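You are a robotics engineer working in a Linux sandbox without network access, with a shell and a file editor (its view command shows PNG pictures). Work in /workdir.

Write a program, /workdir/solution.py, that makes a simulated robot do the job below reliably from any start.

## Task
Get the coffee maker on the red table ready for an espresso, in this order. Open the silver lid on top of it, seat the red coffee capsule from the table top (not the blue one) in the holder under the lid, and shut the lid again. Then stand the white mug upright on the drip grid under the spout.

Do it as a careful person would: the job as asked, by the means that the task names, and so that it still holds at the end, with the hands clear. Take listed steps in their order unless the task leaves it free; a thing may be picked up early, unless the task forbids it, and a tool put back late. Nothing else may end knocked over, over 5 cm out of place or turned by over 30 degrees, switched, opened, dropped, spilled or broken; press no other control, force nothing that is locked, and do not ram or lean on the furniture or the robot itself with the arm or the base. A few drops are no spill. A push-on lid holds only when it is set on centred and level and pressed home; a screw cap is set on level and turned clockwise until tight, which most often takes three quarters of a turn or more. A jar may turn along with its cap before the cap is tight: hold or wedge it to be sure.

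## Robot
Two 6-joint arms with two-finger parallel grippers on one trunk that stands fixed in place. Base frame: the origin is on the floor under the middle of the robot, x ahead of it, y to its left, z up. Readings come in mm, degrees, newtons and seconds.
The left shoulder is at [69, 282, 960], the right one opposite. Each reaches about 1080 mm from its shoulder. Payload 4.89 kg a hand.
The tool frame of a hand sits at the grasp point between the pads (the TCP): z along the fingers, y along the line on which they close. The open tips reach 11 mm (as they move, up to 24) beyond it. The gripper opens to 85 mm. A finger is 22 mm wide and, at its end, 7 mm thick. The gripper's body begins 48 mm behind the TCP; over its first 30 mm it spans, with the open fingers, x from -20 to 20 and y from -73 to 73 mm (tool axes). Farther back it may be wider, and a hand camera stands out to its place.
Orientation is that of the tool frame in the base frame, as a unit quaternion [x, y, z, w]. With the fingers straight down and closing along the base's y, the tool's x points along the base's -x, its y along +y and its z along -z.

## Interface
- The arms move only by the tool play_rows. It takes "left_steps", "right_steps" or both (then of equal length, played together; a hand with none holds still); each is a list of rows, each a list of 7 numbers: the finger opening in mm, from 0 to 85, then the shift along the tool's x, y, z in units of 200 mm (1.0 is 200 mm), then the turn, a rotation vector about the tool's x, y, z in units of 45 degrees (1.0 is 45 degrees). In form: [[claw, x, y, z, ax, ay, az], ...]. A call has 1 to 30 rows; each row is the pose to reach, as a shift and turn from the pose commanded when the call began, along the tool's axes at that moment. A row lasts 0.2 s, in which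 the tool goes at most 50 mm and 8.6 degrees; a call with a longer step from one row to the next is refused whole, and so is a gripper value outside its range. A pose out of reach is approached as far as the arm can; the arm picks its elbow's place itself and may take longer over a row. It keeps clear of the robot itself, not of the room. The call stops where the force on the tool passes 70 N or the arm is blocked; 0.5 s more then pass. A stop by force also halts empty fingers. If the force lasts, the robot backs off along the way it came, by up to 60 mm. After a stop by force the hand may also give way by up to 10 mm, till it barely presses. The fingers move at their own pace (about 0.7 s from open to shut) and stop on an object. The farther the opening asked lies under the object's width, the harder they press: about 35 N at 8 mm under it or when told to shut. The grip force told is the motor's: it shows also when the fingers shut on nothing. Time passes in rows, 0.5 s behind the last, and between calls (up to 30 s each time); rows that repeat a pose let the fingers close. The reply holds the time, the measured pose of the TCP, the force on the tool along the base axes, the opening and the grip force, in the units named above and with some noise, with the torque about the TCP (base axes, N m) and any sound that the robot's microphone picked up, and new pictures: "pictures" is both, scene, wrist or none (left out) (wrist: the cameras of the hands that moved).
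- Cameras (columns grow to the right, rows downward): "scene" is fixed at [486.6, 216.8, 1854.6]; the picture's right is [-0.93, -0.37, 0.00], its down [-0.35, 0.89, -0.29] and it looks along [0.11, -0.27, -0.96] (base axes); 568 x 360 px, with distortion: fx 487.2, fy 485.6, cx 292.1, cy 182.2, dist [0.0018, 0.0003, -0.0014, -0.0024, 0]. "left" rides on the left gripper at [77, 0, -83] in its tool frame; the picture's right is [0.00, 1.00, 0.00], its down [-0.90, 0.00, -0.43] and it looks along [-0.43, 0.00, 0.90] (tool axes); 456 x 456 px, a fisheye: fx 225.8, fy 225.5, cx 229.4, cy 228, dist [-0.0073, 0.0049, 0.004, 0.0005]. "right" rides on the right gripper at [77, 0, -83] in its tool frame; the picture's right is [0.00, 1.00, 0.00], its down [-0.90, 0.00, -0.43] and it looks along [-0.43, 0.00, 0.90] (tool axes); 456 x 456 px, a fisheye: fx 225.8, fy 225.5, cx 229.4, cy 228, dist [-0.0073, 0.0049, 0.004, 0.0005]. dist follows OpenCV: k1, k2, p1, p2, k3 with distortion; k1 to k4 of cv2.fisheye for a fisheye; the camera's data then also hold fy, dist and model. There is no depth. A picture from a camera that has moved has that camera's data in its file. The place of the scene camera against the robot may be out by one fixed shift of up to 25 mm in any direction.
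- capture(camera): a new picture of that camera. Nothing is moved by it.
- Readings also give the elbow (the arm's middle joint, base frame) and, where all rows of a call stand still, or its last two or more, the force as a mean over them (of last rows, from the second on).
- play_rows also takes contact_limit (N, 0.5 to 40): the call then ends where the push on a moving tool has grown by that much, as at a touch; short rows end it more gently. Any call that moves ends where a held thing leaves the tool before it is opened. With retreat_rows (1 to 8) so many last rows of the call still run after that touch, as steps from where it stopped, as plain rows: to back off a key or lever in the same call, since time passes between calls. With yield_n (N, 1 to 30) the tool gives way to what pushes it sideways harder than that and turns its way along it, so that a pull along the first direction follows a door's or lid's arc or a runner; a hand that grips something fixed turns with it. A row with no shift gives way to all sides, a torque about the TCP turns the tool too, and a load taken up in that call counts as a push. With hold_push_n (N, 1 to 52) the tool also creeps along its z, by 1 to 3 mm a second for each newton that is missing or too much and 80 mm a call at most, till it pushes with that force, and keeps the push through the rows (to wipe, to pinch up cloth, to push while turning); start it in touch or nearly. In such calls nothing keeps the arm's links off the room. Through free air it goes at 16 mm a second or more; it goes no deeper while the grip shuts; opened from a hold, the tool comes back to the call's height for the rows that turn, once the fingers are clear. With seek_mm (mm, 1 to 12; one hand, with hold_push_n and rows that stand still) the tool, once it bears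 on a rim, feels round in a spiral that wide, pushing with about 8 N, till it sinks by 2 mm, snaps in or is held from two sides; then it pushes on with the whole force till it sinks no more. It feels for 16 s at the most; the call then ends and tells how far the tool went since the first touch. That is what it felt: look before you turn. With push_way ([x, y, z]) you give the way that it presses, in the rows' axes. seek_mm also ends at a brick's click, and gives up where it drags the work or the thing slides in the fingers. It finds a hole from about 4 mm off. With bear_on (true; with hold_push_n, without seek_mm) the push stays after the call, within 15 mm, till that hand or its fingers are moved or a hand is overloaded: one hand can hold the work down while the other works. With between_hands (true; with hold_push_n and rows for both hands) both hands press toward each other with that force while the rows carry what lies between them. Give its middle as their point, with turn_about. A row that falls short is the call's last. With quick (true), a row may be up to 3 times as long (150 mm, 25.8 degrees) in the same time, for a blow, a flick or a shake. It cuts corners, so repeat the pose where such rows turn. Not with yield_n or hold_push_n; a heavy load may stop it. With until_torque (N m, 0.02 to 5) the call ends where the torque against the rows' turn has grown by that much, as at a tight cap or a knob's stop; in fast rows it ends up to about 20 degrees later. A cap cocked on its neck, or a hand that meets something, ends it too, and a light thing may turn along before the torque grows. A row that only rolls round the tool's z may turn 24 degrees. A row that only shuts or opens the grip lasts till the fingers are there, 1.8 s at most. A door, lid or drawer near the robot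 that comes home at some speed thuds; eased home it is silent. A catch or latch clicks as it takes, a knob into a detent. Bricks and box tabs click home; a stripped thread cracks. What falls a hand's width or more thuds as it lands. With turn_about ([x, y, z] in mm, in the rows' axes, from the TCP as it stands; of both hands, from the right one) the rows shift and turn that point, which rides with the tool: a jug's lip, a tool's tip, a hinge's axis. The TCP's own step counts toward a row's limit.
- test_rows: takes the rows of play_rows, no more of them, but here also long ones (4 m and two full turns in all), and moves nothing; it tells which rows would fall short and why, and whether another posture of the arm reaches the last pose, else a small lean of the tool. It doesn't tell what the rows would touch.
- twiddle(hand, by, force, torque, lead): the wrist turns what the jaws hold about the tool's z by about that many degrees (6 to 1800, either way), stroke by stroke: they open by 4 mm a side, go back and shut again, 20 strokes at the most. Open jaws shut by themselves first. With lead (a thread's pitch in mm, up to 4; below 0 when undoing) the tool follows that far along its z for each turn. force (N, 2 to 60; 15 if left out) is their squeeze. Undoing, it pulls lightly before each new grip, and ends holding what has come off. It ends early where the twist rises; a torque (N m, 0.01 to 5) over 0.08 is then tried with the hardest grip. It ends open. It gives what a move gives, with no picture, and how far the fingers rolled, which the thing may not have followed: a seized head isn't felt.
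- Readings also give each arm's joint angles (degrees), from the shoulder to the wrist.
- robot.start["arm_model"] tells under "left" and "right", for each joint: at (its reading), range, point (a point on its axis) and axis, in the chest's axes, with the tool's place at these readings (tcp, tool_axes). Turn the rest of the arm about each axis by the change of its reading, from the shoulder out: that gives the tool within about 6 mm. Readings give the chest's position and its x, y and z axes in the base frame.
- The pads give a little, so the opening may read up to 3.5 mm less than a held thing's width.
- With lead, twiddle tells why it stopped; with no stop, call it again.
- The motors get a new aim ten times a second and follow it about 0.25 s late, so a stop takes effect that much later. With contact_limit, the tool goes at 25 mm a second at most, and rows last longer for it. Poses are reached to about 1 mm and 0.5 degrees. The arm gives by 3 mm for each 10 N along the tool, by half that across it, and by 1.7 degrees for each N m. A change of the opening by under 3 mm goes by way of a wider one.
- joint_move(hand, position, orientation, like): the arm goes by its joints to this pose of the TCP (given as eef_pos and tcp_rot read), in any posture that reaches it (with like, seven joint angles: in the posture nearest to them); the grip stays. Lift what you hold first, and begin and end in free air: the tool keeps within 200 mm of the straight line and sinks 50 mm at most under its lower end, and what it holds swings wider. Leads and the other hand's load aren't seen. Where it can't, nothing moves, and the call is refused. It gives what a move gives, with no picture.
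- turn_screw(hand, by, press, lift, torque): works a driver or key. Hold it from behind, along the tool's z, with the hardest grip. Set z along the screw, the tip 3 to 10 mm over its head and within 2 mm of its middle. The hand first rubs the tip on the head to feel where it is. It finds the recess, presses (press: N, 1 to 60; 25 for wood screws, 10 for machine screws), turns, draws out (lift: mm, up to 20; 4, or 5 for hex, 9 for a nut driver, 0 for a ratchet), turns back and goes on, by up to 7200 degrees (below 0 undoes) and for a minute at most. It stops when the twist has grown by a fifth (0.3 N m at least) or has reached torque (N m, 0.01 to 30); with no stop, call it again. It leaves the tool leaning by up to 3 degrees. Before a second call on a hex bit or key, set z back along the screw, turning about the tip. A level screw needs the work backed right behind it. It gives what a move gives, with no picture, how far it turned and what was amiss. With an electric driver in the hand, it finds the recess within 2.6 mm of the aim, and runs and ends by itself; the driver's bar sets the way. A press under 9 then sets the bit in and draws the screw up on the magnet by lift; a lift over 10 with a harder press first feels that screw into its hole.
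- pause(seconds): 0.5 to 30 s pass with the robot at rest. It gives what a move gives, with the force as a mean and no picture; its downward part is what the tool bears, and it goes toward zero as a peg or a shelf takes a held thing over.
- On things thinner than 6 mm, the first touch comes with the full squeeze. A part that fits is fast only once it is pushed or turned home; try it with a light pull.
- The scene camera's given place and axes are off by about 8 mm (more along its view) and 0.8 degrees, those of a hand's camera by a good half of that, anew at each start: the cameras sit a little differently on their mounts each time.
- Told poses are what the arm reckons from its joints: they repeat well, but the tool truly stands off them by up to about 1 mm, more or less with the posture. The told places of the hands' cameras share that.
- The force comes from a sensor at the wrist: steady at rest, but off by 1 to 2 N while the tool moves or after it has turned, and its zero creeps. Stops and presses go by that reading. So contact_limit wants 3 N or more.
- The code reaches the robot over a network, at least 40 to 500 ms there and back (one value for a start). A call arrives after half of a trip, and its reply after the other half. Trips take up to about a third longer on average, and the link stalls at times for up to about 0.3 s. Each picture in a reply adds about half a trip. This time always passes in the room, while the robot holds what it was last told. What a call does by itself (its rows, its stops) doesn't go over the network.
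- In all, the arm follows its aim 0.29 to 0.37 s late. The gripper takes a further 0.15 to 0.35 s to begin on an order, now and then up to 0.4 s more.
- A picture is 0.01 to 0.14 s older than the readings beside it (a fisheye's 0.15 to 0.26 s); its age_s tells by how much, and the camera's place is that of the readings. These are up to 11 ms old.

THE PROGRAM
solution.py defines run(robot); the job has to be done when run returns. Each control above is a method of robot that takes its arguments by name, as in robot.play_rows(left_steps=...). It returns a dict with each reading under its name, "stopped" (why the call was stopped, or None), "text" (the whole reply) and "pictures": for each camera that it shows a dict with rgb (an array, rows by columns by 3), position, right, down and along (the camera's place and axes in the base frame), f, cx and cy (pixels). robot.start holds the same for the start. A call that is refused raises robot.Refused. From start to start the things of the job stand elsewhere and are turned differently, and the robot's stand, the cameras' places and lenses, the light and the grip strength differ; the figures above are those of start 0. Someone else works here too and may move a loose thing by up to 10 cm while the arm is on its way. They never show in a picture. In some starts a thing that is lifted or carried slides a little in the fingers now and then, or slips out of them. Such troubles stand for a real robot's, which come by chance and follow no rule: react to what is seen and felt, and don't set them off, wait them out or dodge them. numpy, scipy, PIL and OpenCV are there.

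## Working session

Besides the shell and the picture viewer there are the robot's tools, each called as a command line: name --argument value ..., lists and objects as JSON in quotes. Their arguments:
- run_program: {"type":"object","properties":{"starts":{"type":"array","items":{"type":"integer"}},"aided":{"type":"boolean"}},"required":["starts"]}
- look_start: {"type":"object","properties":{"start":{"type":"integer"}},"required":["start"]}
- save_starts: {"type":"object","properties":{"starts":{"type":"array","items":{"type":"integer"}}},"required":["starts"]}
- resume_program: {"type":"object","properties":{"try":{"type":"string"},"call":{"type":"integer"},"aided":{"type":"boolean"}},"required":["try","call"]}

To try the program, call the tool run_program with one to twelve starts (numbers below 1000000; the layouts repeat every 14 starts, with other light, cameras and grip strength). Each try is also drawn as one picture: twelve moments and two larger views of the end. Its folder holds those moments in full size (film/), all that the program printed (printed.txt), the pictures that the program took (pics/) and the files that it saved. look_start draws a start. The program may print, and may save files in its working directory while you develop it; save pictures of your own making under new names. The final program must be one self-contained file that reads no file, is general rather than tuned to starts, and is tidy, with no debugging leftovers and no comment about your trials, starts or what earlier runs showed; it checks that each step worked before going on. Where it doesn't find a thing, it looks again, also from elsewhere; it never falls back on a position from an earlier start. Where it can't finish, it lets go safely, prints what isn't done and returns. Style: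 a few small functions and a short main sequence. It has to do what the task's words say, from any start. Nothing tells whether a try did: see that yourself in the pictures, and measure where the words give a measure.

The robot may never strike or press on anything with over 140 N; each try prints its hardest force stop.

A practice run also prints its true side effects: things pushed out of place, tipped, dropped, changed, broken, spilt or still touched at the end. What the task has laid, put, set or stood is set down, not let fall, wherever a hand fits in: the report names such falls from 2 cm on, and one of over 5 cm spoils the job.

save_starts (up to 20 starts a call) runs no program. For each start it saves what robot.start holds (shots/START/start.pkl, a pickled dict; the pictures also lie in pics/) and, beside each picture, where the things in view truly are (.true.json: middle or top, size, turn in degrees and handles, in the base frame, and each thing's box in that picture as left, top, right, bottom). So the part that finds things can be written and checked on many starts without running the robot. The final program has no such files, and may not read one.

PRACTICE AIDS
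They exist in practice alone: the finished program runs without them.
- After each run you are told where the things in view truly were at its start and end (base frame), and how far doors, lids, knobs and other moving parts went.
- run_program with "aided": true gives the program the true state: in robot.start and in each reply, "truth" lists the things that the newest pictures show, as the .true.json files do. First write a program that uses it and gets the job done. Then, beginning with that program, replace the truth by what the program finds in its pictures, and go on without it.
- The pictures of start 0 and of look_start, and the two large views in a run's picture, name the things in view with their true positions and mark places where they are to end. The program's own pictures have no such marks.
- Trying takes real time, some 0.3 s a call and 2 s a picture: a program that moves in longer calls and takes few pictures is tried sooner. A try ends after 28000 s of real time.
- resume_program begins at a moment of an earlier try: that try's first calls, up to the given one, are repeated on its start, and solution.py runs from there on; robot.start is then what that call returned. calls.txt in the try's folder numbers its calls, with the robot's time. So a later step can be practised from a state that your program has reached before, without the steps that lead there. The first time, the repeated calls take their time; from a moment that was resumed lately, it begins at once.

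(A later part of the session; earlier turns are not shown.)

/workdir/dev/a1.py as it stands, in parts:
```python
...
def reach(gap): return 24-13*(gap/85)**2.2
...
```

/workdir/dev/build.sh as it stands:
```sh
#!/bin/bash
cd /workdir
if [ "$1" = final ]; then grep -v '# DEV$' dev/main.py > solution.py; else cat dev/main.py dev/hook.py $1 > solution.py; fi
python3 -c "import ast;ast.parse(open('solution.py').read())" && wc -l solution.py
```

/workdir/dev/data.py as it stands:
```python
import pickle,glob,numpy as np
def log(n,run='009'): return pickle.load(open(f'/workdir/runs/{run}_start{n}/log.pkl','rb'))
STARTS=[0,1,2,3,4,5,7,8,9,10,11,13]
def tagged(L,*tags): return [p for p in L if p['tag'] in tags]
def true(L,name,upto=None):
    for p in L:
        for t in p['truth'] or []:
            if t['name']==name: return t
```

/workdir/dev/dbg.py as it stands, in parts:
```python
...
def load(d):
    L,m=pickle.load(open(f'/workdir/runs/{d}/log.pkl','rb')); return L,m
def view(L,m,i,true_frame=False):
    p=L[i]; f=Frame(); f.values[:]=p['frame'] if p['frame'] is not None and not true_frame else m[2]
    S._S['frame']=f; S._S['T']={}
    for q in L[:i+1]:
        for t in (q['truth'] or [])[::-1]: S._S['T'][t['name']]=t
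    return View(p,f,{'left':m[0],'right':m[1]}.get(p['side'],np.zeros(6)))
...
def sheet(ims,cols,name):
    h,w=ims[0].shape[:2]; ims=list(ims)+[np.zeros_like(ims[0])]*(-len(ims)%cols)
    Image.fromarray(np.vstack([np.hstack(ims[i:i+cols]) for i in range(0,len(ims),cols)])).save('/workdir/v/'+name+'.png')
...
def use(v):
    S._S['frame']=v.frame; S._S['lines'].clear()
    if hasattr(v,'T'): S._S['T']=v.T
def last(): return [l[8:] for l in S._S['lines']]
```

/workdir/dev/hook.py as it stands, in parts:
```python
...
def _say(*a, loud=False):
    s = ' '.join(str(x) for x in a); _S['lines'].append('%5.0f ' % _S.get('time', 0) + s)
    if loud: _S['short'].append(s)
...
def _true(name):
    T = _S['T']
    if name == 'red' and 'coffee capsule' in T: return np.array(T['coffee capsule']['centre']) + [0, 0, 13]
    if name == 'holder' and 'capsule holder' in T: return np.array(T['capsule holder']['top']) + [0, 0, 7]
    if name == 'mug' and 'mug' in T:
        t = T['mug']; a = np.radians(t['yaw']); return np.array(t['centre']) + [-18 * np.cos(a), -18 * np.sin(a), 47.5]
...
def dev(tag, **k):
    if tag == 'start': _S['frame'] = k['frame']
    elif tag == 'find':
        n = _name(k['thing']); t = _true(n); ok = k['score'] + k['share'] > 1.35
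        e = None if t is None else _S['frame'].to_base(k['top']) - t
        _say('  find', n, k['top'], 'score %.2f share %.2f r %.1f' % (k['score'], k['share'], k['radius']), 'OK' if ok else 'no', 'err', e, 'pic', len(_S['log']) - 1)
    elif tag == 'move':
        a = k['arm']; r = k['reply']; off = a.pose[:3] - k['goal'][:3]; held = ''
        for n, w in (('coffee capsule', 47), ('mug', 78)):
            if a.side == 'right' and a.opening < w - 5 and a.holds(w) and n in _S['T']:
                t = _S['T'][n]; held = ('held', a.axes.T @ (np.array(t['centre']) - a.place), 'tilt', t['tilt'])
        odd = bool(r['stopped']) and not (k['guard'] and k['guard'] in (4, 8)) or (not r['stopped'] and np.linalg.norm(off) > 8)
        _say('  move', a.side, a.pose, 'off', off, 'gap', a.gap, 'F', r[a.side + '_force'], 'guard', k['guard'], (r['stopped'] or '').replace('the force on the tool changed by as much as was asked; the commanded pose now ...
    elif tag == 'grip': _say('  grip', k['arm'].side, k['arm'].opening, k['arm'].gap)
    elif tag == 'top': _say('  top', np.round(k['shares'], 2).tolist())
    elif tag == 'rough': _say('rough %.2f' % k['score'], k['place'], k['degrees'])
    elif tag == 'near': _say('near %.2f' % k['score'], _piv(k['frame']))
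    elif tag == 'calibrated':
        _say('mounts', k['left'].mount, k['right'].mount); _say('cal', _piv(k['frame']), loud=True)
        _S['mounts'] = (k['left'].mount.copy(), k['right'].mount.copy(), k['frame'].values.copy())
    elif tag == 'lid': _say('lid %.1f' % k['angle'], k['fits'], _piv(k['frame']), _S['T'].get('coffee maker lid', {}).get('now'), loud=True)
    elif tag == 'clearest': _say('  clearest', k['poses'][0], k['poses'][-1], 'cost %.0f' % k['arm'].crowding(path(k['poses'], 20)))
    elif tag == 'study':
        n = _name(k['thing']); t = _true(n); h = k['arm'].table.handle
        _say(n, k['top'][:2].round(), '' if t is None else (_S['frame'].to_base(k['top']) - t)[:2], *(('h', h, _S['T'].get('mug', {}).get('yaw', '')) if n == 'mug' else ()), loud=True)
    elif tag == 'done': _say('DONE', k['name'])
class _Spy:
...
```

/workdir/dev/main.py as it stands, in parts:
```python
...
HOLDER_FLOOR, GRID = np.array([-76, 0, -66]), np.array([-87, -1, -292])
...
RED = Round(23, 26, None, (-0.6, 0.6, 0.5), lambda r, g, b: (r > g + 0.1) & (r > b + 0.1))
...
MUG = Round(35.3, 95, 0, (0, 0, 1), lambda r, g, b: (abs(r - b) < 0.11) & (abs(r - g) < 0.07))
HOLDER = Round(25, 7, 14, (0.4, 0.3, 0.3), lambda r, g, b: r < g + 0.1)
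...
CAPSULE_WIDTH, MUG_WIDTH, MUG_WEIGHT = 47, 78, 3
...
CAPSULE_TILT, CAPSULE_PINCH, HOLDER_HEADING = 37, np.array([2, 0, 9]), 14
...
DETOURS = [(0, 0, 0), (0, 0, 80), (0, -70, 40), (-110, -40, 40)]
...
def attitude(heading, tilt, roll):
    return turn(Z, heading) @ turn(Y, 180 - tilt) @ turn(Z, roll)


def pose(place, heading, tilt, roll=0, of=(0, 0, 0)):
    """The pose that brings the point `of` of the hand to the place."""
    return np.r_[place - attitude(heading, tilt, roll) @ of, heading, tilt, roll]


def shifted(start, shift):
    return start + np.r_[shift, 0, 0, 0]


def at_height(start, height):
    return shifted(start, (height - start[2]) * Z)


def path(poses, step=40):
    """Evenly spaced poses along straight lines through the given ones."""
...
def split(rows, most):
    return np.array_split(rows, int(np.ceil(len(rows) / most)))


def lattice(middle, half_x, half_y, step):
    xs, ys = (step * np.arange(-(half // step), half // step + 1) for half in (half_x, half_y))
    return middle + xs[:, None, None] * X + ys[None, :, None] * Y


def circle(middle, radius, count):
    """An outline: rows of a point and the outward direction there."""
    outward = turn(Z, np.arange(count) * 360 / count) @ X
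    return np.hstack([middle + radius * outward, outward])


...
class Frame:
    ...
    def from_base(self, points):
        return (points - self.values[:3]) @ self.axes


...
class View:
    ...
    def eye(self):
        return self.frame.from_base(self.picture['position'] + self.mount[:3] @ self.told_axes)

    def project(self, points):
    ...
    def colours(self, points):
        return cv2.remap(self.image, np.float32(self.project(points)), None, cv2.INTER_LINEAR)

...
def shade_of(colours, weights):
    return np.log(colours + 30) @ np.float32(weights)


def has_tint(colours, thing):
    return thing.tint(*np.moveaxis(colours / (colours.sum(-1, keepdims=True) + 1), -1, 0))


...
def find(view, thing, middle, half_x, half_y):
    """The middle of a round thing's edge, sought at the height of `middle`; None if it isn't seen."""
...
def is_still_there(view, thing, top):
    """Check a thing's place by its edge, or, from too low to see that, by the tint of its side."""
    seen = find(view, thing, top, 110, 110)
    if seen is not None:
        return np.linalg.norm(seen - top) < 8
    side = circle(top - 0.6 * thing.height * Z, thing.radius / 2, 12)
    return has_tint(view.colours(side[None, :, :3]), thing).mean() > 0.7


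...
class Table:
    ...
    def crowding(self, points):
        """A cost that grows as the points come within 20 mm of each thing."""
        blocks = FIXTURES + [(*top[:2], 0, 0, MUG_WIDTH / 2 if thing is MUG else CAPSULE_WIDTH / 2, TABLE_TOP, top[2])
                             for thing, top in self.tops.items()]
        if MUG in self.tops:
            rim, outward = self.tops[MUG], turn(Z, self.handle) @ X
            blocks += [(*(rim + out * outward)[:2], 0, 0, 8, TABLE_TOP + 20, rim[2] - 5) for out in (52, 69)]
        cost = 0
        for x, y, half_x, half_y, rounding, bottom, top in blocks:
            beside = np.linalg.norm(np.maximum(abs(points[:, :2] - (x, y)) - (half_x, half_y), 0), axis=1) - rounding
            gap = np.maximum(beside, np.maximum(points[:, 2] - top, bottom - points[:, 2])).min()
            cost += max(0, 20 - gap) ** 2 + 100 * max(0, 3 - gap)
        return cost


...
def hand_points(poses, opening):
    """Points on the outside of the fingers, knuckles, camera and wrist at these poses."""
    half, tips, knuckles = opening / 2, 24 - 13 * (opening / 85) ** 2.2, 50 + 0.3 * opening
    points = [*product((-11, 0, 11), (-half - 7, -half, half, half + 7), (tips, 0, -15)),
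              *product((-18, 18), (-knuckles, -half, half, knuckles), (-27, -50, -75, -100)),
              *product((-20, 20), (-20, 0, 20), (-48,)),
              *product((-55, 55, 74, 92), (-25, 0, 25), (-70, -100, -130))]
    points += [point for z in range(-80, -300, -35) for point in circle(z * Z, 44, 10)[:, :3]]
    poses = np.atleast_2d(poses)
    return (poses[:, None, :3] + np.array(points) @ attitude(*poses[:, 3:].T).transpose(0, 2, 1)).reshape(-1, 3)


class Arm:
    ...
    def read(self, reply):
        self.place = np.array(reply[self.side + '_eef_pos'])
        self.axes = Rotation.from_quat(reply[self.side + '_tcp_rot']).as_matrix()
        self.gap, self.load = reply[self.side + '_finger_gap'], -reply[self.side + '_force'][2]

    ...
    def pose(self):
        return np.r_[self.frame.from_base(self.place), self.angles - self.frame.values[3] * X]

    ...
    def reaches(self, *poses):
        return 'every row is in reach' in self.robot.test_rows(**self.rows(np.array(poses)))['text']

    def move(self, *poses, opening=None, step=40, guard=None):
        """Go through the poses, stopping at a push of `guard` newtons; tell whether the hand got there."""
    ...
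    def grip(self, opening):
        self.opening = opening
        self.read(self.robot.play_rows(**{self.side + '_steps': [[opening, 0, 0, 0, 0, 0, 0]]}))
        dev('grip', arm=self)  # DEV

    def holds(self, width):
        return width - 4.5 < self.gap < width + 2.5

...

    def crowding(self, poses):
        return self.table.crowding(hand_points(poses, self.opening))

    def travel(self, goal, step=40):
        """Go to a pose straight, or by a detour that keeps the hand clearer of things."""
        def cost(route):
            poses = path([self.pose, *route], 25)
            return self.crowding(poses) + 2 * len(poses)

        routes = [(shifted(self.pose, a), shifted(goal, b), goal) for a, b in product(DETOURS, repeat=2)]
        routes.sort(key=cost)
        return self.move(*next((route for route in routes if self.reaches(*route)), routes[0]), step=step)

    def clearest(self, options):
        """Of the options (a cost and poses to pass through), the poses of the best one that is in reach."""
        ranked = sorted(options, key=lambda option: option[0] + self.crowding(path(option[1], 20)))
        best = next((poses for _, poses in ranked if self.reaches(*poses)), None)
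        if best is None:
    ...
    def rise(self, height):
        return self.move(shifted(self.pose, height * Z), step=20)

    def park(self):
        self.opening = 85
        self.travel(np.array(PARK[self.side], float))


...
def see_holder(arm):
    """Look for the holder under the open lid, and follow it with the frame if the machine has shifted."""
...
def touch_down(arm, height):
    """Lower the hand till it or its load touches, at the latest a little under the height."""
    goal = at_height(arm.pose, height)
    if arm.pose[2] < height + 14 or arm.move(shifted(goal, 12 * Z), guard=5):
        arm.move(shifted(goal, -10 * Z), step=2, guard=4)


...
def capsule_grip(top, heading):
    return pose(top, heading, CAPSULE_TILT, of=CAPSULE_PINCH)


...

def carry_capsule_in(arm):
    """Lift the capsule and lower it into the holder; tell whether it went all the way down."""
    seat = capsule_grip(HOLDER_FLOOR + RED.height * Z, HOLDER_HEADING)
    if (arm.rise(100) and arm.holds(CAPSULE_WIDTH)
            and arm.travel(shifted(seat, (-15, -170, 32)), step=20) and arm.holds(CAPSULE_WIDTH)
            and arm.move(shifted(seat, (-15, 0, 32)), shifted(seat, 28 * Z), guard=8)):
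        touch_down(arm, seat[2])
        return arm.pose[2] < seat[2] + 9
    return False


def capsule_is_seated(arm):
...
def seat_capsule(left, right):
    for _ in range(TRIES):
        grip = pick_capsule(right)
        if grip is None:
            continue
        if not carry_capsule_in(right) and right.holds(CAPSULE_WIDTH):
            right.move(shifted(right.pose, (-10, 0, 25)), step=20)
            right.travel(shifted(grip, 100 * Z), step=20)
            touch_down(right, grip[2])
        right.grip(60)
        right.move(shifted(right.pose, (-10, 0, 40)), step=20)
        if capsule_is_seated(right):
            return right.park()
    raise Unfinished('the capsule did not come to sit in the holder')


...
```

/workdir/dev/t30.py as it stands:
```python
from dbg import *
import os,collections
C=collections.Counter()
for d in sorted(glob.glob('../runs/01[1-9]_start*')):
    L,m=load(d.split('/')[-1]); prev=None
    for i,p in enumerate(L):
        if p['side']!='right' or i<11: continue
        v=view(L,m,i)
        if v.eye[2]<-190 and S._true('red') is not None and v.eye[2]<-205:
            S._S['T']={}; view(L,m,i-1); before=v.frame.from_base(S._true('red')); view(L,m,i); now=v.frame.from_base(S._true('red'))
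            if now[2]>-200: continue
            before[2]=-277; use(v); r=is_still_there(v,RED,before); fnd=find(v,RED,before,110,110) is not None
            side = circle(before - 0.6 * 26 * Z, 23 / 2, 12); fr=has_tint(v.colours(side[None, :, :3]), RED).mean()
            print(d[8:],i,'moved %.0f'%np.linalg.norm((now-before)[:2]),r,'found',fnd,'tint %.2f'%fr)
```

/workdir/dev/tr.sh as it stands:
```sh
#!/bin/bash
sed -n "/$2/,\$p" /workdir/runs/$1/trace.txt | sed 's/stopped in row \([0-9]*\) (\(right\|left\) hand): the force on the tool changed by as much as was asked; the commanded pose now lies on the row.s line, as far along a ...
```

```bash
cd /workdir; dev/tr.sh 015_start31 'DONE open' | head -90
```

```text
 112 DONE open the lid
 114 move right [-169.3 -290.3 41.7 0.2 10. 0. ] off [ 0.4 -0.3 0.1] gap 85.1 F [0.4, -0.4, 0.8] 
 114 find red [ -42.9 -139.6 -277. ] score 0.78 share 1.00 r 23.0 OK err [ 1.1 -1.1 -1.4] pic 11
 114 find mug [ 22.8 -332.2 -208. ] score 0.76 share 0.94 r 34.7 OK err [-0.6 -2. -1.9] pic 11
 114 clearest [ -42.9 -139.6 -162. 35. 22. 0. ] [ -42.9 -139.6 -162. 35. 22. 0. ] cost 51
 119 move right [ -42.6 -139.8 -161.2 35. 22. 0. ] off [ 0.3 -0.2 0.8] gap 85.1 F [1.4, -1.7, 0.3] 
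 119 find red [ -42.8 -137.6 -277. ] score 0.66 share 1.00 r 22.9 OK err [ 1.2 0.9 -1.4] pic 12
 119 find mug [ -89.6 -100.4 -208. ] score 0.44 share 0.25 r 34.8 no err [-111. 230.8 -1.9] pic 12
 119 clearest [ -42.8 -137.6 -162. 50. 12. 0. ] [ -42.8 -137.6 -162. 50. 12. 0. ] cost 10
 122 move right [ -42.8 -137.5 -162.7 50. 12. 0. ] off [ 0. 0.1 -0.7] gap 85.1 F [0.9, -1.3, 0.2] 
 122 find red [ -43.4 -138. -277. ] score 0.70 share 1.00 r 22.9 OK err [ 0.6 0.5 -1.4] pic 13
 122 red [ -43. -138.] [0.6 0.5]
 122 clearest [ -46.7 -139.9 -268.6 30. 37. 0. ] [ -46.7 -139.9 -168.6 30. 37. 0. ] cost 88
 127 move right [ -47.2 -140.4 -167.6 30. 37. 0. ] off [-0.4 -0.5 0.4] gap 68.4 F [0.7, -2.2, 0.9] 
 131 move right [ -46.3 -139.5 -234.2 30. 37. 0. ] off [ 0.4 0.4 -0.6] gap 68.0 F [-0.2, 0.2, -0.3] guard 6 
 131 find red [ -39.8 -136.2 -277. ] score 0.48 share 0.97 r 23.5 OK err [ 4.2 2.2 -1.4] pic 14
 134 move right [ -47.1 -140.5 -268.2 30. 37. 0. ] off [-0.3 -0.6 0.4] gap 68.4 F [0.3, 0.3, -0.2] guard 5 
 136 grip right 35 46.4
 138 move right [ -46.8 -140. -168. 30. 37. 0. ] off [ 0.3 0.5 -0.1] gap 46.0 F [0.1, -0.6, 0.1] held [12.9 -0.1 22.3] tilt 2
 142 move right [ -94.1 -171.6 0.2 14. 37. 0. ] off [ 0.6 -0.7 -0.2] gap 46.0 F [0.6, 0.8, 0.0] held [14. -1.3 25.5] tilt 6
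 150 move right [-79.3 -1.1 -3.2 14. 37. 0. ] off [ 0.4 -0.2 0.4] gap 46.0 F [-0.3, -0.7, -0.2] guard 8 held [15. -0.8 26.8] tilt 9
 152 move right [-79.7 -1.2 -18.6 14. 37. 0. ] off [-0.4 -0.1 1. ] gap 46.0 F [0.2, 0.4, 2.8] guard 5 held [15.2 -0.6 26.1] tilt 9
 154 move right [-79.8 -1.2 -18.8 14. 37. 0. ] off [-0.5 -0.1 22.8] gap 46.0 F [0.6, 0.4, 1.1] guard 4 stopped in row 3: T held [15.5 -0.3 26.9] tilt 8
 155 move right [-89.6 -1.6 6. 14. 37. 0. ] off [ 0.2 -0.4 -0.2] gap 46.0 F [0.4, -0.5, -1.3] held [15.5 -0.2 26.6] tilt 8
 159 move right [-139.6 -81.2 -39.5 20.4 37. 0. ] off [-1.1 -0.3 0.4] gap 46.0 F [-2.4, -1.4, 1.7] held [16.9 -0.4 27.5] tilt 13
 162 move right [ -45.8 -140.3 -168.6 30. 37. 0. ] off [ 1. -0.4 0. ] gap 46.0 F [0.3, -0.5, -0.7] held [17. -0.6 27.3] tilt 12
 167 move right [ -45.3 -140.5 -254.1 30. 37. 0. ] off [ 0.5 -0.2 2.5] gap 46.0 F [-0.1, 0.1, 1.7] guard 5 stopped in row 5: T held [17. -0.2 26.7] tilt 12
 168 grip right 60 60.1
 170 move right [ -55.4 -141. -213.5 30. 37. 0. ] off [-0.1 -0.5 0.6] gap 60.1 F [0.1, 0.3, 0.5] 
 175 move right [-126.5 -25.7 57.2 22. 28. 0. ] off [-0.7 -0.8 -0.6] gap 84.7 F [0.1, 0.0, 0.2] 
 178 move right [-119.4 -44.2 59. 45. 28. 0. ] off [-0. 0.1 1.2] gap 84.7 F [-0.3, 0.2, 0.2] 
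 182 move right [-169.5 -290.5 41.7 0. 10. 0. ] off [ 0.2 -0.5 0.1] gap 84.7 F [-0.8, 0.7, 0.4] 
 182 find red [ -38.6 -140.4 -277. ] score 0.80 share 1.00 r 22.8 OK err [ 0.4 -0.9 -1.4] pic 17
 182 find mug [ 24.3 -329.6 -208. ] score 0.76 share 0.96 r 34.7 OK err [-1. -1.4 -1.9] pic 17
 182 clearest [ -38.6 -140.4 -162. 35. 22. 0. ] [ -38.6 -140.4 -162. 35. 22. 0. ] cost 39
 186 move right [ -36.9 -140.2 -161.7 35. 22. 0. ] off [1.7 0.1 0.3] gap 84.7 F [-0.6, 0.0, 0.0] 
 186 find red [ -38. -138.5 -277. ] score 0.64 share 1.00 r 22.9 OK err [ 0.9 1. -1.4] pic 18
 186 find mug [ -86.2 -99.7 -208. ] score 0.41 share 0.27 r 34.2 no err [-109.6 229.4 -1.9] pic 18
 186 clearest [ -38. -138.5 -162. 80. 12. 0. ] [ -38. -138.5 -162. 80. 12. 0. ] cost 0
 191 move right [ -38.8 -139. -161.9 80. 12. 0. ] off [-0.7 -0.5 0.1] gap 84.7 F [0.5, -0.7, 0.6] 
 191 find red [ -39.7 -139. -277. ] score 0.60 share 1.00 r 23.0 OK err [-0.7 0.5 -1.4] pic 19
 191 red [ -40. -139.] [-0.7 0.5]
 191 clearest [ -43. -140.9 -268.6 30. 37. 0. ] [ -43. -140.9 -168.6 30. 37. 0. ] cost 88
 196 move right [ -42.8 -140.9 -167.7 30. 37. 0. ] off [ 0.2 -0. 0.3] gap 68.0 F [0.2, -0.3, 0.0] 
 199 move right [ -42.8 -140.4 -233.3 30. 37. 0. ] off [0.2 0.5 0.3] gap 68.0 F [0.0, -0.1, 1.0] guard 6 
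 199 find red [ -35.8 -138. -277. ] score 0.49 share 0.97 r 23.5 OK err [ 3.2 1.4 -1.4] pic 20
 203 move right [ -43.1 -141. -269.5 30. 37. 0. ] off [-0.1 -0.1 -0.9] gap 68.0 F [-0.8, 0.0, -0.1] guard 5 
 204 grip right 35 46.4
 206 move right [ -43.1 -141.2 -169.2 30. 37. 0. ] off [ 0.1 -0.2 0.1] gap 46.4 F [0.1, 0.2, -1.1] held [ 8.2 -0.6 18.1] tilt 0
 210 move right [ -94.6 -170. 0.4 14. 37. 0. ] off [0.1 0.9 0. ] gap 46.4 F [0.0, 1.0, -1.1] held [ 8.2 0.4 17.6] tilt 1
 219 move right [-80.6 -0.4 -2.6 14. 37. 0. ] off [-0.9 0.5 1. ] gap 46.4 F [0.4, -0.8, -0.3] guard 8 held [ 7.8 -0.5 17.9] tilt 0
 221 move right [-80. -0.5 -19.8 14. 37. 0. ] off [ 0.6 -0.1 -0.2] gap 46.4 F [-0.9, 0.5, 0.3] guard 5 held [ 8.7 -0.3 18.2] tilt 0
 223 move right [-80.1 -0.7 -25.8 14. 37. 0. ] off [ 0.5 -0.3 15.8] gap 46.4 F [-0.6, 0.6, 0.9] guard 4 stopped in row 6: T held [ 8.7 -0. 18.3] tilt 0
 224 grip right 60 60.1
 226 move right [-90.6 -0.9 13.5 14. 37. 0. ] off [-0.5 -0.1 -0.7] gap 60.1 F [0.0, 0.3, 0.4] 
 229 move right [-125.6 -24.5 58.5 22. 28. 0. ] off [0.2 0.5 0.7] gap 84.7 F [0.8, 0.1, -0.2] 
 229 find red [-75.1 0.1 -39. ] score 0.74 share 0.94 r 22.9 OK err [ 1.1 -0.2 -0.4] pic 21
 233 move right [-250.9 -329.7 99.6 0. 10. 0. ] off [-0.9 0.3 -0.4] gap 84.7 F [-1.0, 1.3, -0.1] 
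 233 DONE seat the red capsule
 236 move left [ 20.8 -0.9 199.6 0. 32. 0. ] off [-0.8 -0.9 0.5] gap 0.0 F [1.7, -0.2, 3.0] 
 239 move left [ 36.9 0.3 148.7 0. 32. 0. ] off [ 0.3 0.3 -0.4] gap 0.0 F [0.4, -0.7, -0.1] guard 6 
 249 move left [-123.8 -0.2 48.4 0. 7. 0. ] off [ 0.1 -0.2 -0.2] gap 0.0 F [0.9, -0.3, 2.6] guard 12 
 252 move left [-127.4 -0.1 31.4 0. 5.3 0. ] off [ 1.9 -0.1 14.2] gap 0.0 F [-0.1, -0.3, 1.0] guard 8 stopped in row 12 (left hand): T
 254 move left [-128. -0.1 91.2 0. 5.3 0. ] off [-0.6 -0. -0.2] gap 0.0 F [0.2, -0.3, -1.0] 
 256 move left [-109.3 -0.2 131.7 0. 10. 0. ] off [ 0.4 -0.2 0.1] gap 85.1 F [-0.1, -0.2, -0.7] 
 256 top [0.97]
 256 lid 1.4 True [-0.8 0.1 -1.4 -0.7] 0.9
 260 move left [-330. 150.2 169.1 0. 15. 0. ] off [-0. 0.2 -0.9] gap 85.1 F [-0.5, -0.1, -0.4] 
 260 DONE shut the lid
 262 move right [-169.4 -290. 41. 0.3 10. 0. ] off [ 0.3 0. -0.6] gap 84.7 F [-0.6, 1.1, -0.9] 
 262 find mug [ 23.2 -331.6 -208. ] score 0.77 share 0.94 r 34.7 OK err [-0.6 -1.5 -1.9] pic 23
 262 clearest [ 23.2 -331.6 -93. -40. 12. 0. ] [ 23.2 -331.6 -93. -40. 12. 0. ] cost 0
 266 move right [ 23.1 -332.1 -93.3 -40. 12. 0. ] off [-0.1 -0.5 -0.3] gap 84.7 F [-0.6, 2.0, -0.2] 
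 266 find mug [ 24.4 -331.5 -208. ] score 0.83 share 0.98 r 36.2 OK err [ 0.6 -1.5 -1.9] pic 24
 266 clearest [ 24.4 -331.5 -93. -10. 12. 0. ] [ 24.4 -331.5 -93. -10. 12. 0. ] cost 0
 270 move right [ 24.4 -331.3 -92.3 -10. 12. 0. ] off [0.1 0.2 0.7] gap 84.7 F [-1.1, 1.6, -0.8] 
 270 find mug [ 25. -330.9 -208. ] score 0.80 share 1.00 r 36.1 OK err [ 1.2 -0.8 -1.9] pic 25
 270 mug [ 25. -331.] [ 1.2 -0.8] h -120 -119.0
 270 clearest [ 25. -330.9 -226. 80. 0. 0. ] [ -87. -330. -166. -90. 0. 0.] cost 272
 275 move right [ 24.9 -330.9 -168.1 80. 0. 0. ] off [-0.1 -0. -0.1] gap 84.7 F [0.0, -0.5, -0.2] 
 277 move right [ 25. -331. -191.1 80. 0. 0. ] off [ 0. -0.1 -0.1] gap 84.7 F [0.7, 0.2, 0.1] guard 6 
 277 find mug [ 24.3 -329.1 -208. ] score 0.77 share 0.69 r 36.2 OK err [ 0.5 1. -1.9] pic 26
 281 move right [ 25. -330.7 -226.2 80. 0. 0. ] off [ 0. 0.2 -0.2] gap 84.7 F [-0.6, 0.0, -0.2] guard 5 
 282 grip right 66 78.8
 284 move right [ 25.7 -331. -207.9 80. 0. 0. ] off [ 0.7 -0.1 0.1] gap 78.8 F [0.1, 0.7, -3.0] guard 10 held [17.2 5.7 27.6] tilt 0
 288 move right [ -30.9 -330.5 -208.1 80. 0. 0. ] off [-0.3 -0. -0.1] gap 78.8 F [-0.1, 0.1, -2.9] guard 10 held [17.1 4.8 26.6] tilt 1
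 291 move right [ -87.5 -329.8 -207.7 80. 0. 0. ] off [-0.5 0.2 0.3] gap 78.8 F [0.2, -0.9, -3.3] guard 10 held [16.8 5.6 26.8] tilt 0
 293 move right [ -86.4 -330. -208. 46. 0. 0. ] off [ 0.6 -0. 0. ] gap 78.8 F [-1.1, 0.2, -1.9] guard 10 held [16.8 5.4 26.6] tilt 0
 296 move right [ -87.1 -329.9 -208.6 46. 0. 0. ] off [-0.1 0.1 -0.6] gap 78.8 F [-0.7, 0.1, -3.3] guard 4 held [17.1 5.4 27. ] tilt 0
 298 move right [ -86.9 -330.2 -207.4 12. 0. 0. ] off [ 0.1 -0.2 0.6] gap 78.8 F [-0.6, 0.4, -3.7] guard 10 held [16.3 5.4 27.2] tilt 1
```

```bash
cd /workdir/dev; cat > t32.py <<'E'
from dbg import *
np.set_printoptions(precision=2)
ims=[]
for d in sorted(glob.glob('../runs/015_start*')):
    L,m=load(d.split('/')[-1]); k=0
    for i,p in enumerate(L):
        if p['side']!='right' or i<16: continue
        v=view(L,m,i); rim=v.frame.from_base(S._true('mug')); rim[2]=-208
        if v.eye[2]<-190 and abs(v.eye[1]-rim[1])<80 and k<1:
            k+=1; use(v); side=circle(rim-0.6*95*Z,17,12); c=v.colours(side[None,:,:3])[0]
            n=c/c.sum(1,keepdims=True)
            mat=v.colours(circle(np.r_[rim[:2],-303],60,12)[None,:,:3])[0]; mat=mat/mat.sum(1,keepdims=True)
            print(d[8:],i,v.eye.round(),'side',n.min(0),n.max(0),c.mean(0),'mat',np.median(mat,0))
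            im=p['rgb'].copy()
            for u in v.project(side[:,:3]): cv2.circle(im,tuple(int(x) for x in u),2,(0,255,0),-1)
            ims.append(im)
sheet(ims,4,'t32')
E
python3 t32.py
```

```text
015_start17 24 [-184. -383. -216.] side [0.36 0.29 0.33] [0.38 0.3  0.35] [115.23  90.76 104.92] mat [0.33 0.35 0.32]
015_start20 24 [-186. -372. -219.] side [0.37 0.29 0.3 ] [0.39 0.31 0.34] [146.6  112.52 126.98] mat [0.36 0.31 0.3 ]
015_start29 24 [-185. -432. -218.] side [0.37 0.29 0.3 ] [0.4  0.3  0.33] [116.6   88.46  97.28] mat [0.36 0.32 0.3 ]
015_start31 30 [-187. -372. -224.] side [0.37 0.29 0.29] [0.4  0.32 0.34] [119.44  90.2  100.03] mat [0.37 0.31 0.3 ]
015_start32 24 [-184. -392. -220.] side [0.36 0.28 0.29] [0.39 0.32 0.34] [127.08  97.84 110.74] mat [nan nan nan]
015_start33 24 [-187. -406. -216.] side [0.36 0.29 0.3 ] [0.39 0.31 0.34] [120.78  92.94 105.19] mat [0.35 0.36 0.31]
015_start35 44 [-183. -416. -218.] side [0.37 0.28 0.29] [0.4  0.32 0.34] [139.91 105.45 119.17] mat [0.37 0.3  0.31]
015_start36 28 [-186. -398. -228.] side [0.37 0.28 0.28] [0.4  0.32 0.34] [97.11 73.14 82.  ] mat [0.37 0.31 0.31]/workdir/dev/t32.py:12: RuntimeWarning: invalid value encountered in divide
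  mat=v.colours(circle(np.r_[rim[:2],-303],60,12)[None,:,:3])[0]; mat=mat/mat.sum(1,keepdims=True)
```

View /workdir/v/t32.png

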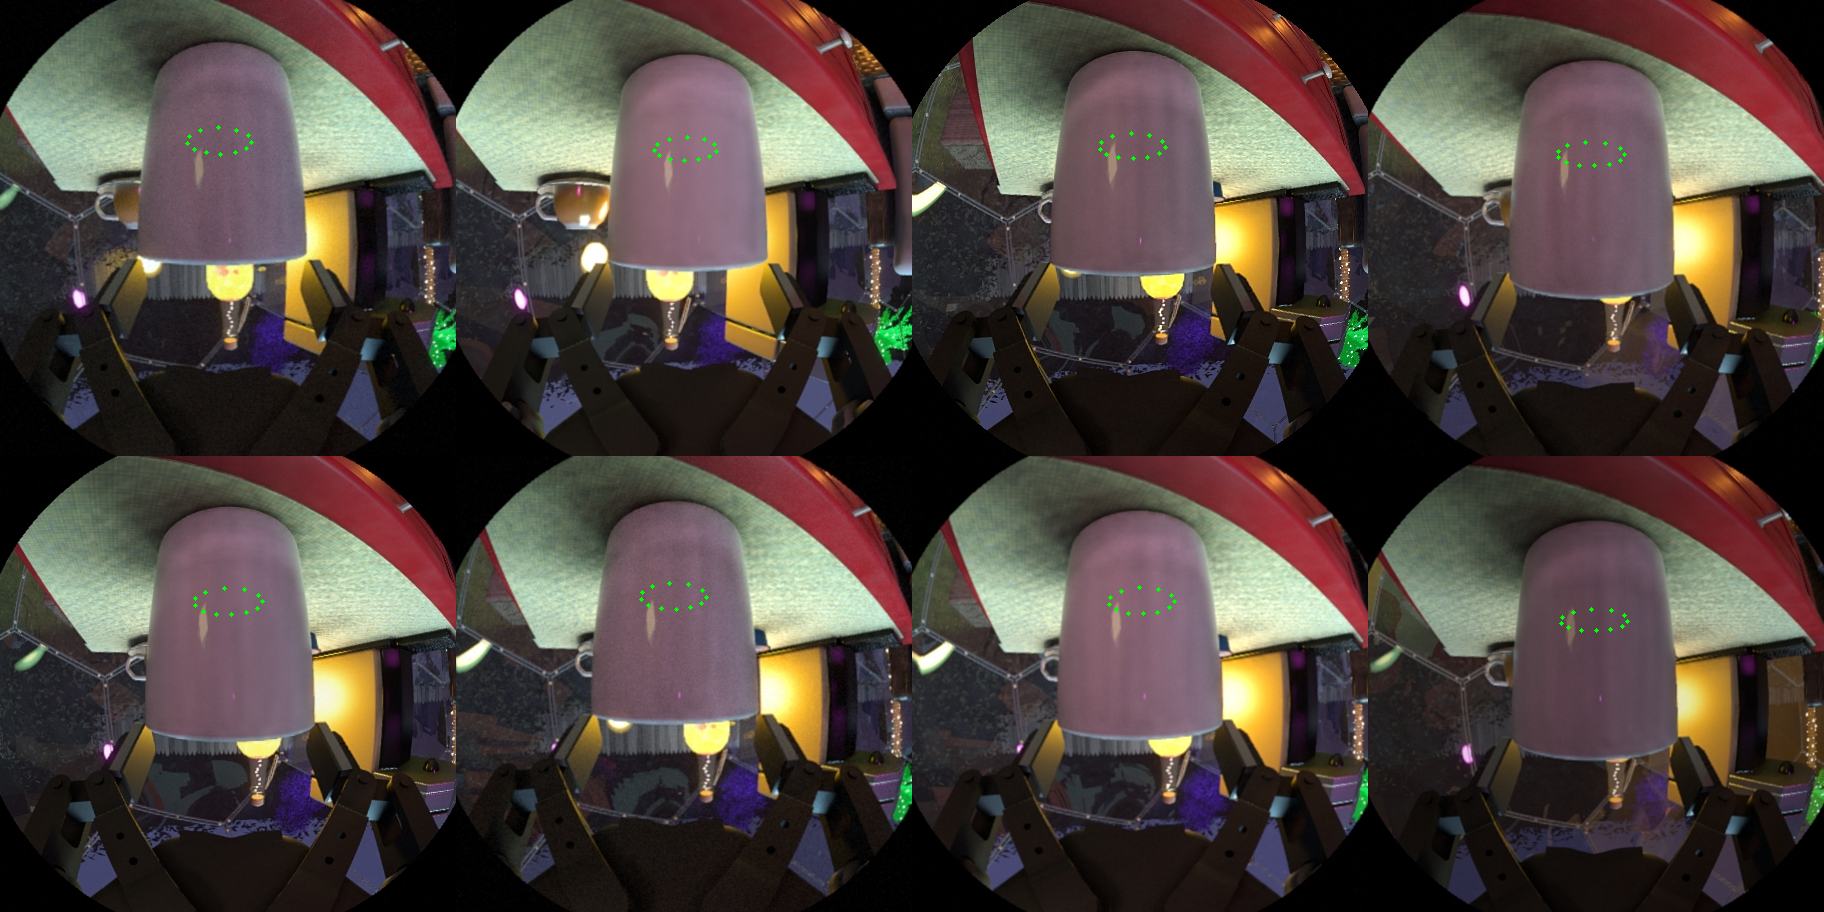

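```bash
cd /workdir/dev; cat > t33.py <<'E'
from dbg import *
np.set_printoptions(precision=3)
A=[];B=[];M=[]
for d in sorted(glob.glob('../runs/01[345]_start*')):
    L,m=load(d.split('/')[-1])
    for i,p in enumerate(L):
        if p['side']!='right' or i<11: continue
        v=view(L,m,i); t=S._true('mug')
        if t is None: continue
        rim=v.frame.from_base(t)
        u=v.project(rim)
        if v.eye[2]<-190:
            if np.linalg.norm((v.eye-rim)[:2])<130 and abs(v.eye[1]-rim[1])<80 and v.eye[0]<rim[0]-70:
                c=v.colours(circle(rim-0.6*95*Z,17,12)[None,:,:3])[0]; B+=list(c/(c.sum(1,keepdims=True)+1))
                c=v.colours(circle(np.r_[rim[0]+90,rim[1],-303],30,12)[None,:,:3]+[0,90,0])[0]; M+=list(c/(c.sum(1,keepdims=True)+1))
            continue
        if np.linalg.norm(u-228)>170 or v.eye[2]<rim[2]+60 or np.linalg.norm((v.eye-rim)[:2])>300: continue
        pts=lattice(rim,34,34,2); mask=np.linalg.norm(pts-rim,axis=2)<33
        c=v.colours(pts)[mask].mean(0); A.append(c/(c.sum()+1))
for n,a in ('inside',A),('side',B),('mat',M):
    a=np.array(a); r,g,b=a.T
    print(n,len(a)); 
    for k,x in ('r-b',r-b),('r-g',r-g),('g-b',g-b),('g',g): print('  ',k,np.percentile(x,[0,1,5,50,95,99,100]))
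E
python3 t33.py
```

```text
inside 522
   r-b [-0.089 -0.072 -0.064 -0.035  0.022  0.036  0.049]
   r-g [-0.056 -0.048 -0.043 -0.025  0.013  0.022  0.043]
   g-b [-0.05  -0.032 -0.025 -0.01   0.009  0.02   0.036]
   g [0.311 0.323 0.328 0.337 0.343 0.346 0.347]
side 1344
   r-b [-0.003  0.009  0.018  0.048  0.091  0.109  0.114]
   r-g [0.038 0.06  0.068 0.09  0.109 0.113 0.124]
   g-b [-0.066 -0.058 -0.054 -0.044  0.003  0.037  0.049]
   g [0.279 0.28  0.282 0.288 0.307 0.323 0.33 ]
mat 1344
   r-b [-0.024 -0.018 -0.01   0.023  0.053  0.061  0.083]
   r-g [-0.004  0.014  0.03   0.071  0.096  0.1    0.12 ]
   g-b [-0.068 -0.063 -0.058 -0.048 -0.025  0.008  0.023]
   g [0.279 0.283 0.285 0.292 0.314 0.331 0.338]
```

```bash
cd /workdir/dev; cp main.py main_v2.py; python3 - <<'E'
s=open('main.py').read()
def rep(a,b):
    global s
    assert s.count(a)==1,(s.count(a),a)
    s=s.replace(a,b)
rep('''    """Check a thing's place by its edge, or, from too low to see that, by the tint of its side."""
    seen = find(view, thing, top, 110, 110)
    if seen is not None:
        return np.linalg.norm(seen - top) < 8
    side = circle(top - 0.6 * thing.height * Z, thing.radius / 2, 12)
    return has_tint(view.colours(side[None, :, :3]), thing).mean() > 0.7
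''','''    """Check a thing's place by its edge, or, from too low to see that, by whether it hides the greenish mat."""
    seen = find(view, thing, top, 110, 110)
    if seen is not None:
        return np.linalg.norm(seen - top) < 8
    body = circle(top - 0.6 * thing.height * Z, thing.radius / 2, 12)
    return np.mean(shade_of(view.colours(body[None, :, :3]), (1, -1, 0)) > 0.06) > 0.7
''')
rep('''        """A cost that grows as the points come within 20 mm of each thing."""''','''        """For each set of points, a cost that grows as it comes within 20 mm of things."""''')
rep('''            beside = np.linalg.norm(np.maximum(abs(points[:, :2] - (x, y)) - (half_x, half_y), 0), axis=1) - rounding
            gap = np.maximum(beside, np.maximum(points[:, 2] - top, bottom - points[:, 2])).min()
            cost += max(0, 20 - gap) ** 2 + 100 * max(0, 3 - gap)
''','''            beside = np.linalg.norm(np.maximum(abs(points[..., :2] - (x, y)) - (half_x, half_y), 0), axis=-1)
            gap = np.max([beside - rounding, points[..., 2] - top, bottom - points[..., 2]], axis=0).min(-1)
            cost += np.maximum(0, 20 - gap) ** 2 + 100 * np.maximum(0, 3 - gap)
''')
rep('''    poses = np.atleast_2d(poses)
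    return (poses[:, None, :3] + np.array(points) @ attitude(*poses[:, 3:].T).transpose(0, 2, 1)).reshape(-1, 3)
''','''    return poses[..., None, :3] + np.array(points) @ attitude(*poses[..., 3:].T).swapaxes(-1, -2)
''')
rep('''    def crowding(self, poses):
        return self.table.crowding(hand_points(poses, self.opening))

    def travel(self, goal, step=40):
        """Go to a pose straight, or by a detour that keeps the hand clearer of things."""
        def cost(route):
            poses = path([self.pose, *route], 25)
            return self.crowding(poses) + 2 * len(poses)

        routes = [(shifted(self.pose, a), shifted(goal, b), goal) for a, b in product(DETOURS, repeat=2)]
        routes.sort(key=cost)
        return self.move(*next((route for route in routes if self.reaches(*route)), routes[0]), step=step)

    def clearest(self, options):
        """Of the options (a cost and poses to pass through), the poses of the best one that is in reach."""
        ranked = sorted(options, key=lambda option: option[0] + self.crowding(path(option[1], 20)))
''','''    def crowding(self, *poses):
        """The cost of nearness to things at each step of the way through the poses."""
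        return self.table.crowding(hand_points(path(poses, 20), self.opening))

    def travel(self, goal, step=40):
        """Go to a pose straight, or by a detour that keeps the hand clearer of things; gently where it is tight."""
        routes = [(shifted(self.pose, a), shifted(goal, b), goal) for a, b in product(DETOURS, repeat=2)]
        routes.sort(key=lambda route: (self.crowding(self.pose, *route) + 4).sum())
        route = next((route for route in routes if self.reaches(*route)), routes[0])
        dev('travel', cost=self.crowding(self.pose, *route), route=route, arm=self)  # DEV
        return self.move(*route, step=step, guard=10 if self.crowding(self.pose, *route).max() > 120 else None)

    def clearest(self, options):
        """Of the options (a cost and poses to pass through), the poses of the best one that is in reach."""
        ranked = sorted(options, key=lambda option: option[0] + self.crowding(*option[1]).max())
''')
rep('''def carry_capsule_in(arm):
    """Lift the capsule and lower it into the holder; tell whether it went all the way down."""
    seat = capsule_grip(HOLDER_FLOOR + RED.height * Z, HOLDER_HEADING)
    if (arm.rise(100) and arm.holds(CAPSULE_WIDTH)
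            and arm.travel(shifted(seat, (-15, -170, 32)), step=20) and arm.holds(CAPSULE_WIDTH)
            and arm.move(shifted(seat, (-15, 0, 32)), shifted(seat, 28 * Z), guard=8)):
        touch_down(arm, seat[2])
        return arm.pose[2] < seat[2] + 9
    return False
''','''def carry_capsule_in(arm, grip):
    """Lift the capsule and lower it into the holder; if it doesn't go all the way down, take it back."""
    seat = capsule_grip(HOLDER_FLOOR + RED.height * Z, HOLDER_HEADING)
    beside, over = shifted(seat, (-15, -170, 32)), shifted(seat, (-15, 0, 32))
    if (arm.rise(100) and arm.holds(CAPSULE_WIDTH) and arm.travel(beside, step=20) and arm.holds(CAPSULE_WIDTH)
            and arm.move(over, shifted(seat, 28 * Z), guard=8)):
        touch_down(arm, seat[2])
        if arm.pose[2] < seat[2] + 9:
            return
    if arm.holds(CAPSULE_WIDTH):
        arm.move(shifted(at_height(arm.pose, over[2] + 10), -10 * X), shifted(beside, 10 * Z), guard=10)
        arm.travel(shifted(grip, 100 * Z), step=20)
        touch_down(arm, grip[2])
''')
rep('''        if not carry_capsule_in(right) and right.holds(CAPSULE_WIDTH):
            right.move(shifted(right.pose, (-10, 0, 25)), step=20)
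            right.travel(shifted(grip, 100 * Z), step=20)
            touch_down(right, grip[2])
        right.grip(60)
''','''        carry_capsule_in(right, grip)
        right.grip(60)
''')
open('main.py','w').write(s)
h=open('hook.py').read()
h=h.replace("k['arm'].crowding(path(k['poses'], 20)))","k['arm'].crowding(*k['poses']).max())")
h=h.replace("    elif tag == 'done':","    elif tag == 'travel': _say('  travel', (k['route'][0] - k['arm'].pose)[:3], (k['route'][1] - k['route'][2])[:3], 'cost max %.0f sum %.0f' % (k['cost'].max(), k['cost'].sum()))\n    elif tag == 'done':")
open('hook.py','w').write(h)
E
./build.sh; sed -i 's/01\[1-9\]_start/01[1-5]_start/' t30.py; python3 t30.py | awk '{print $3,$4,$5,$6,$7}' | sed 's/moved [0-3] /moved ~0 /' | sort | uniq -c
cat > t34.py <<'E'
from dbg import *
for d in sorted(glob.glob('../runs/015_start*')):
    L,m=load(d.split('/')[-1]); r=[]
    for i,p in enumerate(L):
        if p['side']!='right' or i<16: continue
        v=view(L,m,i); rim=v.frame.from_base(S._true('mug')); rim[2]=-208
        if v.eye[2]<-190 and abs(v.eye[1]-rim[1])<80:
            use(v); r.append((bool(is_still_there(v,MUG,rim)),bool(is_still_there(v,MUG,rim+[0,70,0]))))
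    print(d[8:],set(r),len(r))
L,m=load('015_start31')
for i in 15,16:
    v=view(L,m,i); use(v); find(v,HOLDER,HOLDER_FLOOR+7*Z,30,30); print(last())
E
python3 t34.py
```

```text
871 solution.py
      1 moved 61 False found True
      1 moved 64 False found False
      1 moved 84 False found False
      1 moved 94 False found True
      1 moved 99 False found False
     21 moved ~0 True found False
     13 moved ~0 True found True
015_start17 {(True, False)} 11
015_start20 {(True, False)} 11
015_start29 {(True, False)} 11
015_start31 {(True, False)} 11
015_start32 {(True, False)} 11
015_start33 {(True, False)} 11
015_start35 {(True, False)} 11
015_start36 {(True, False)} 10
['find holder [-69.3   2.2 -59. ] score 0.80 share 0.83 r 24.6 OK err [ 2.9 -0.1 -1.4] pic -1']
['find holder [-70.   3. -59.] score 0.77 share 0.92 r 24.4 OK err [ 2.2  0.7 -1.4] pic -1']
```

```bash
cd /workdir/dev; python3 - <<'E'
s=open('main.py').read()
def rep(a,b):
    global s
    assert s.count(a)==1,(s.count(a),a)
    s=s.replace(a,b)
rep('''        if capsule_is_seated(right):
            return right.park()
''','''        seated = capsule_is_seated(right)
        right.park()
        if seated:
            return
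        see_holder(left)
        left.park()
''')
open('main.py','w').write(s)
E
./build.sh
```

```text
875 solution.py
```

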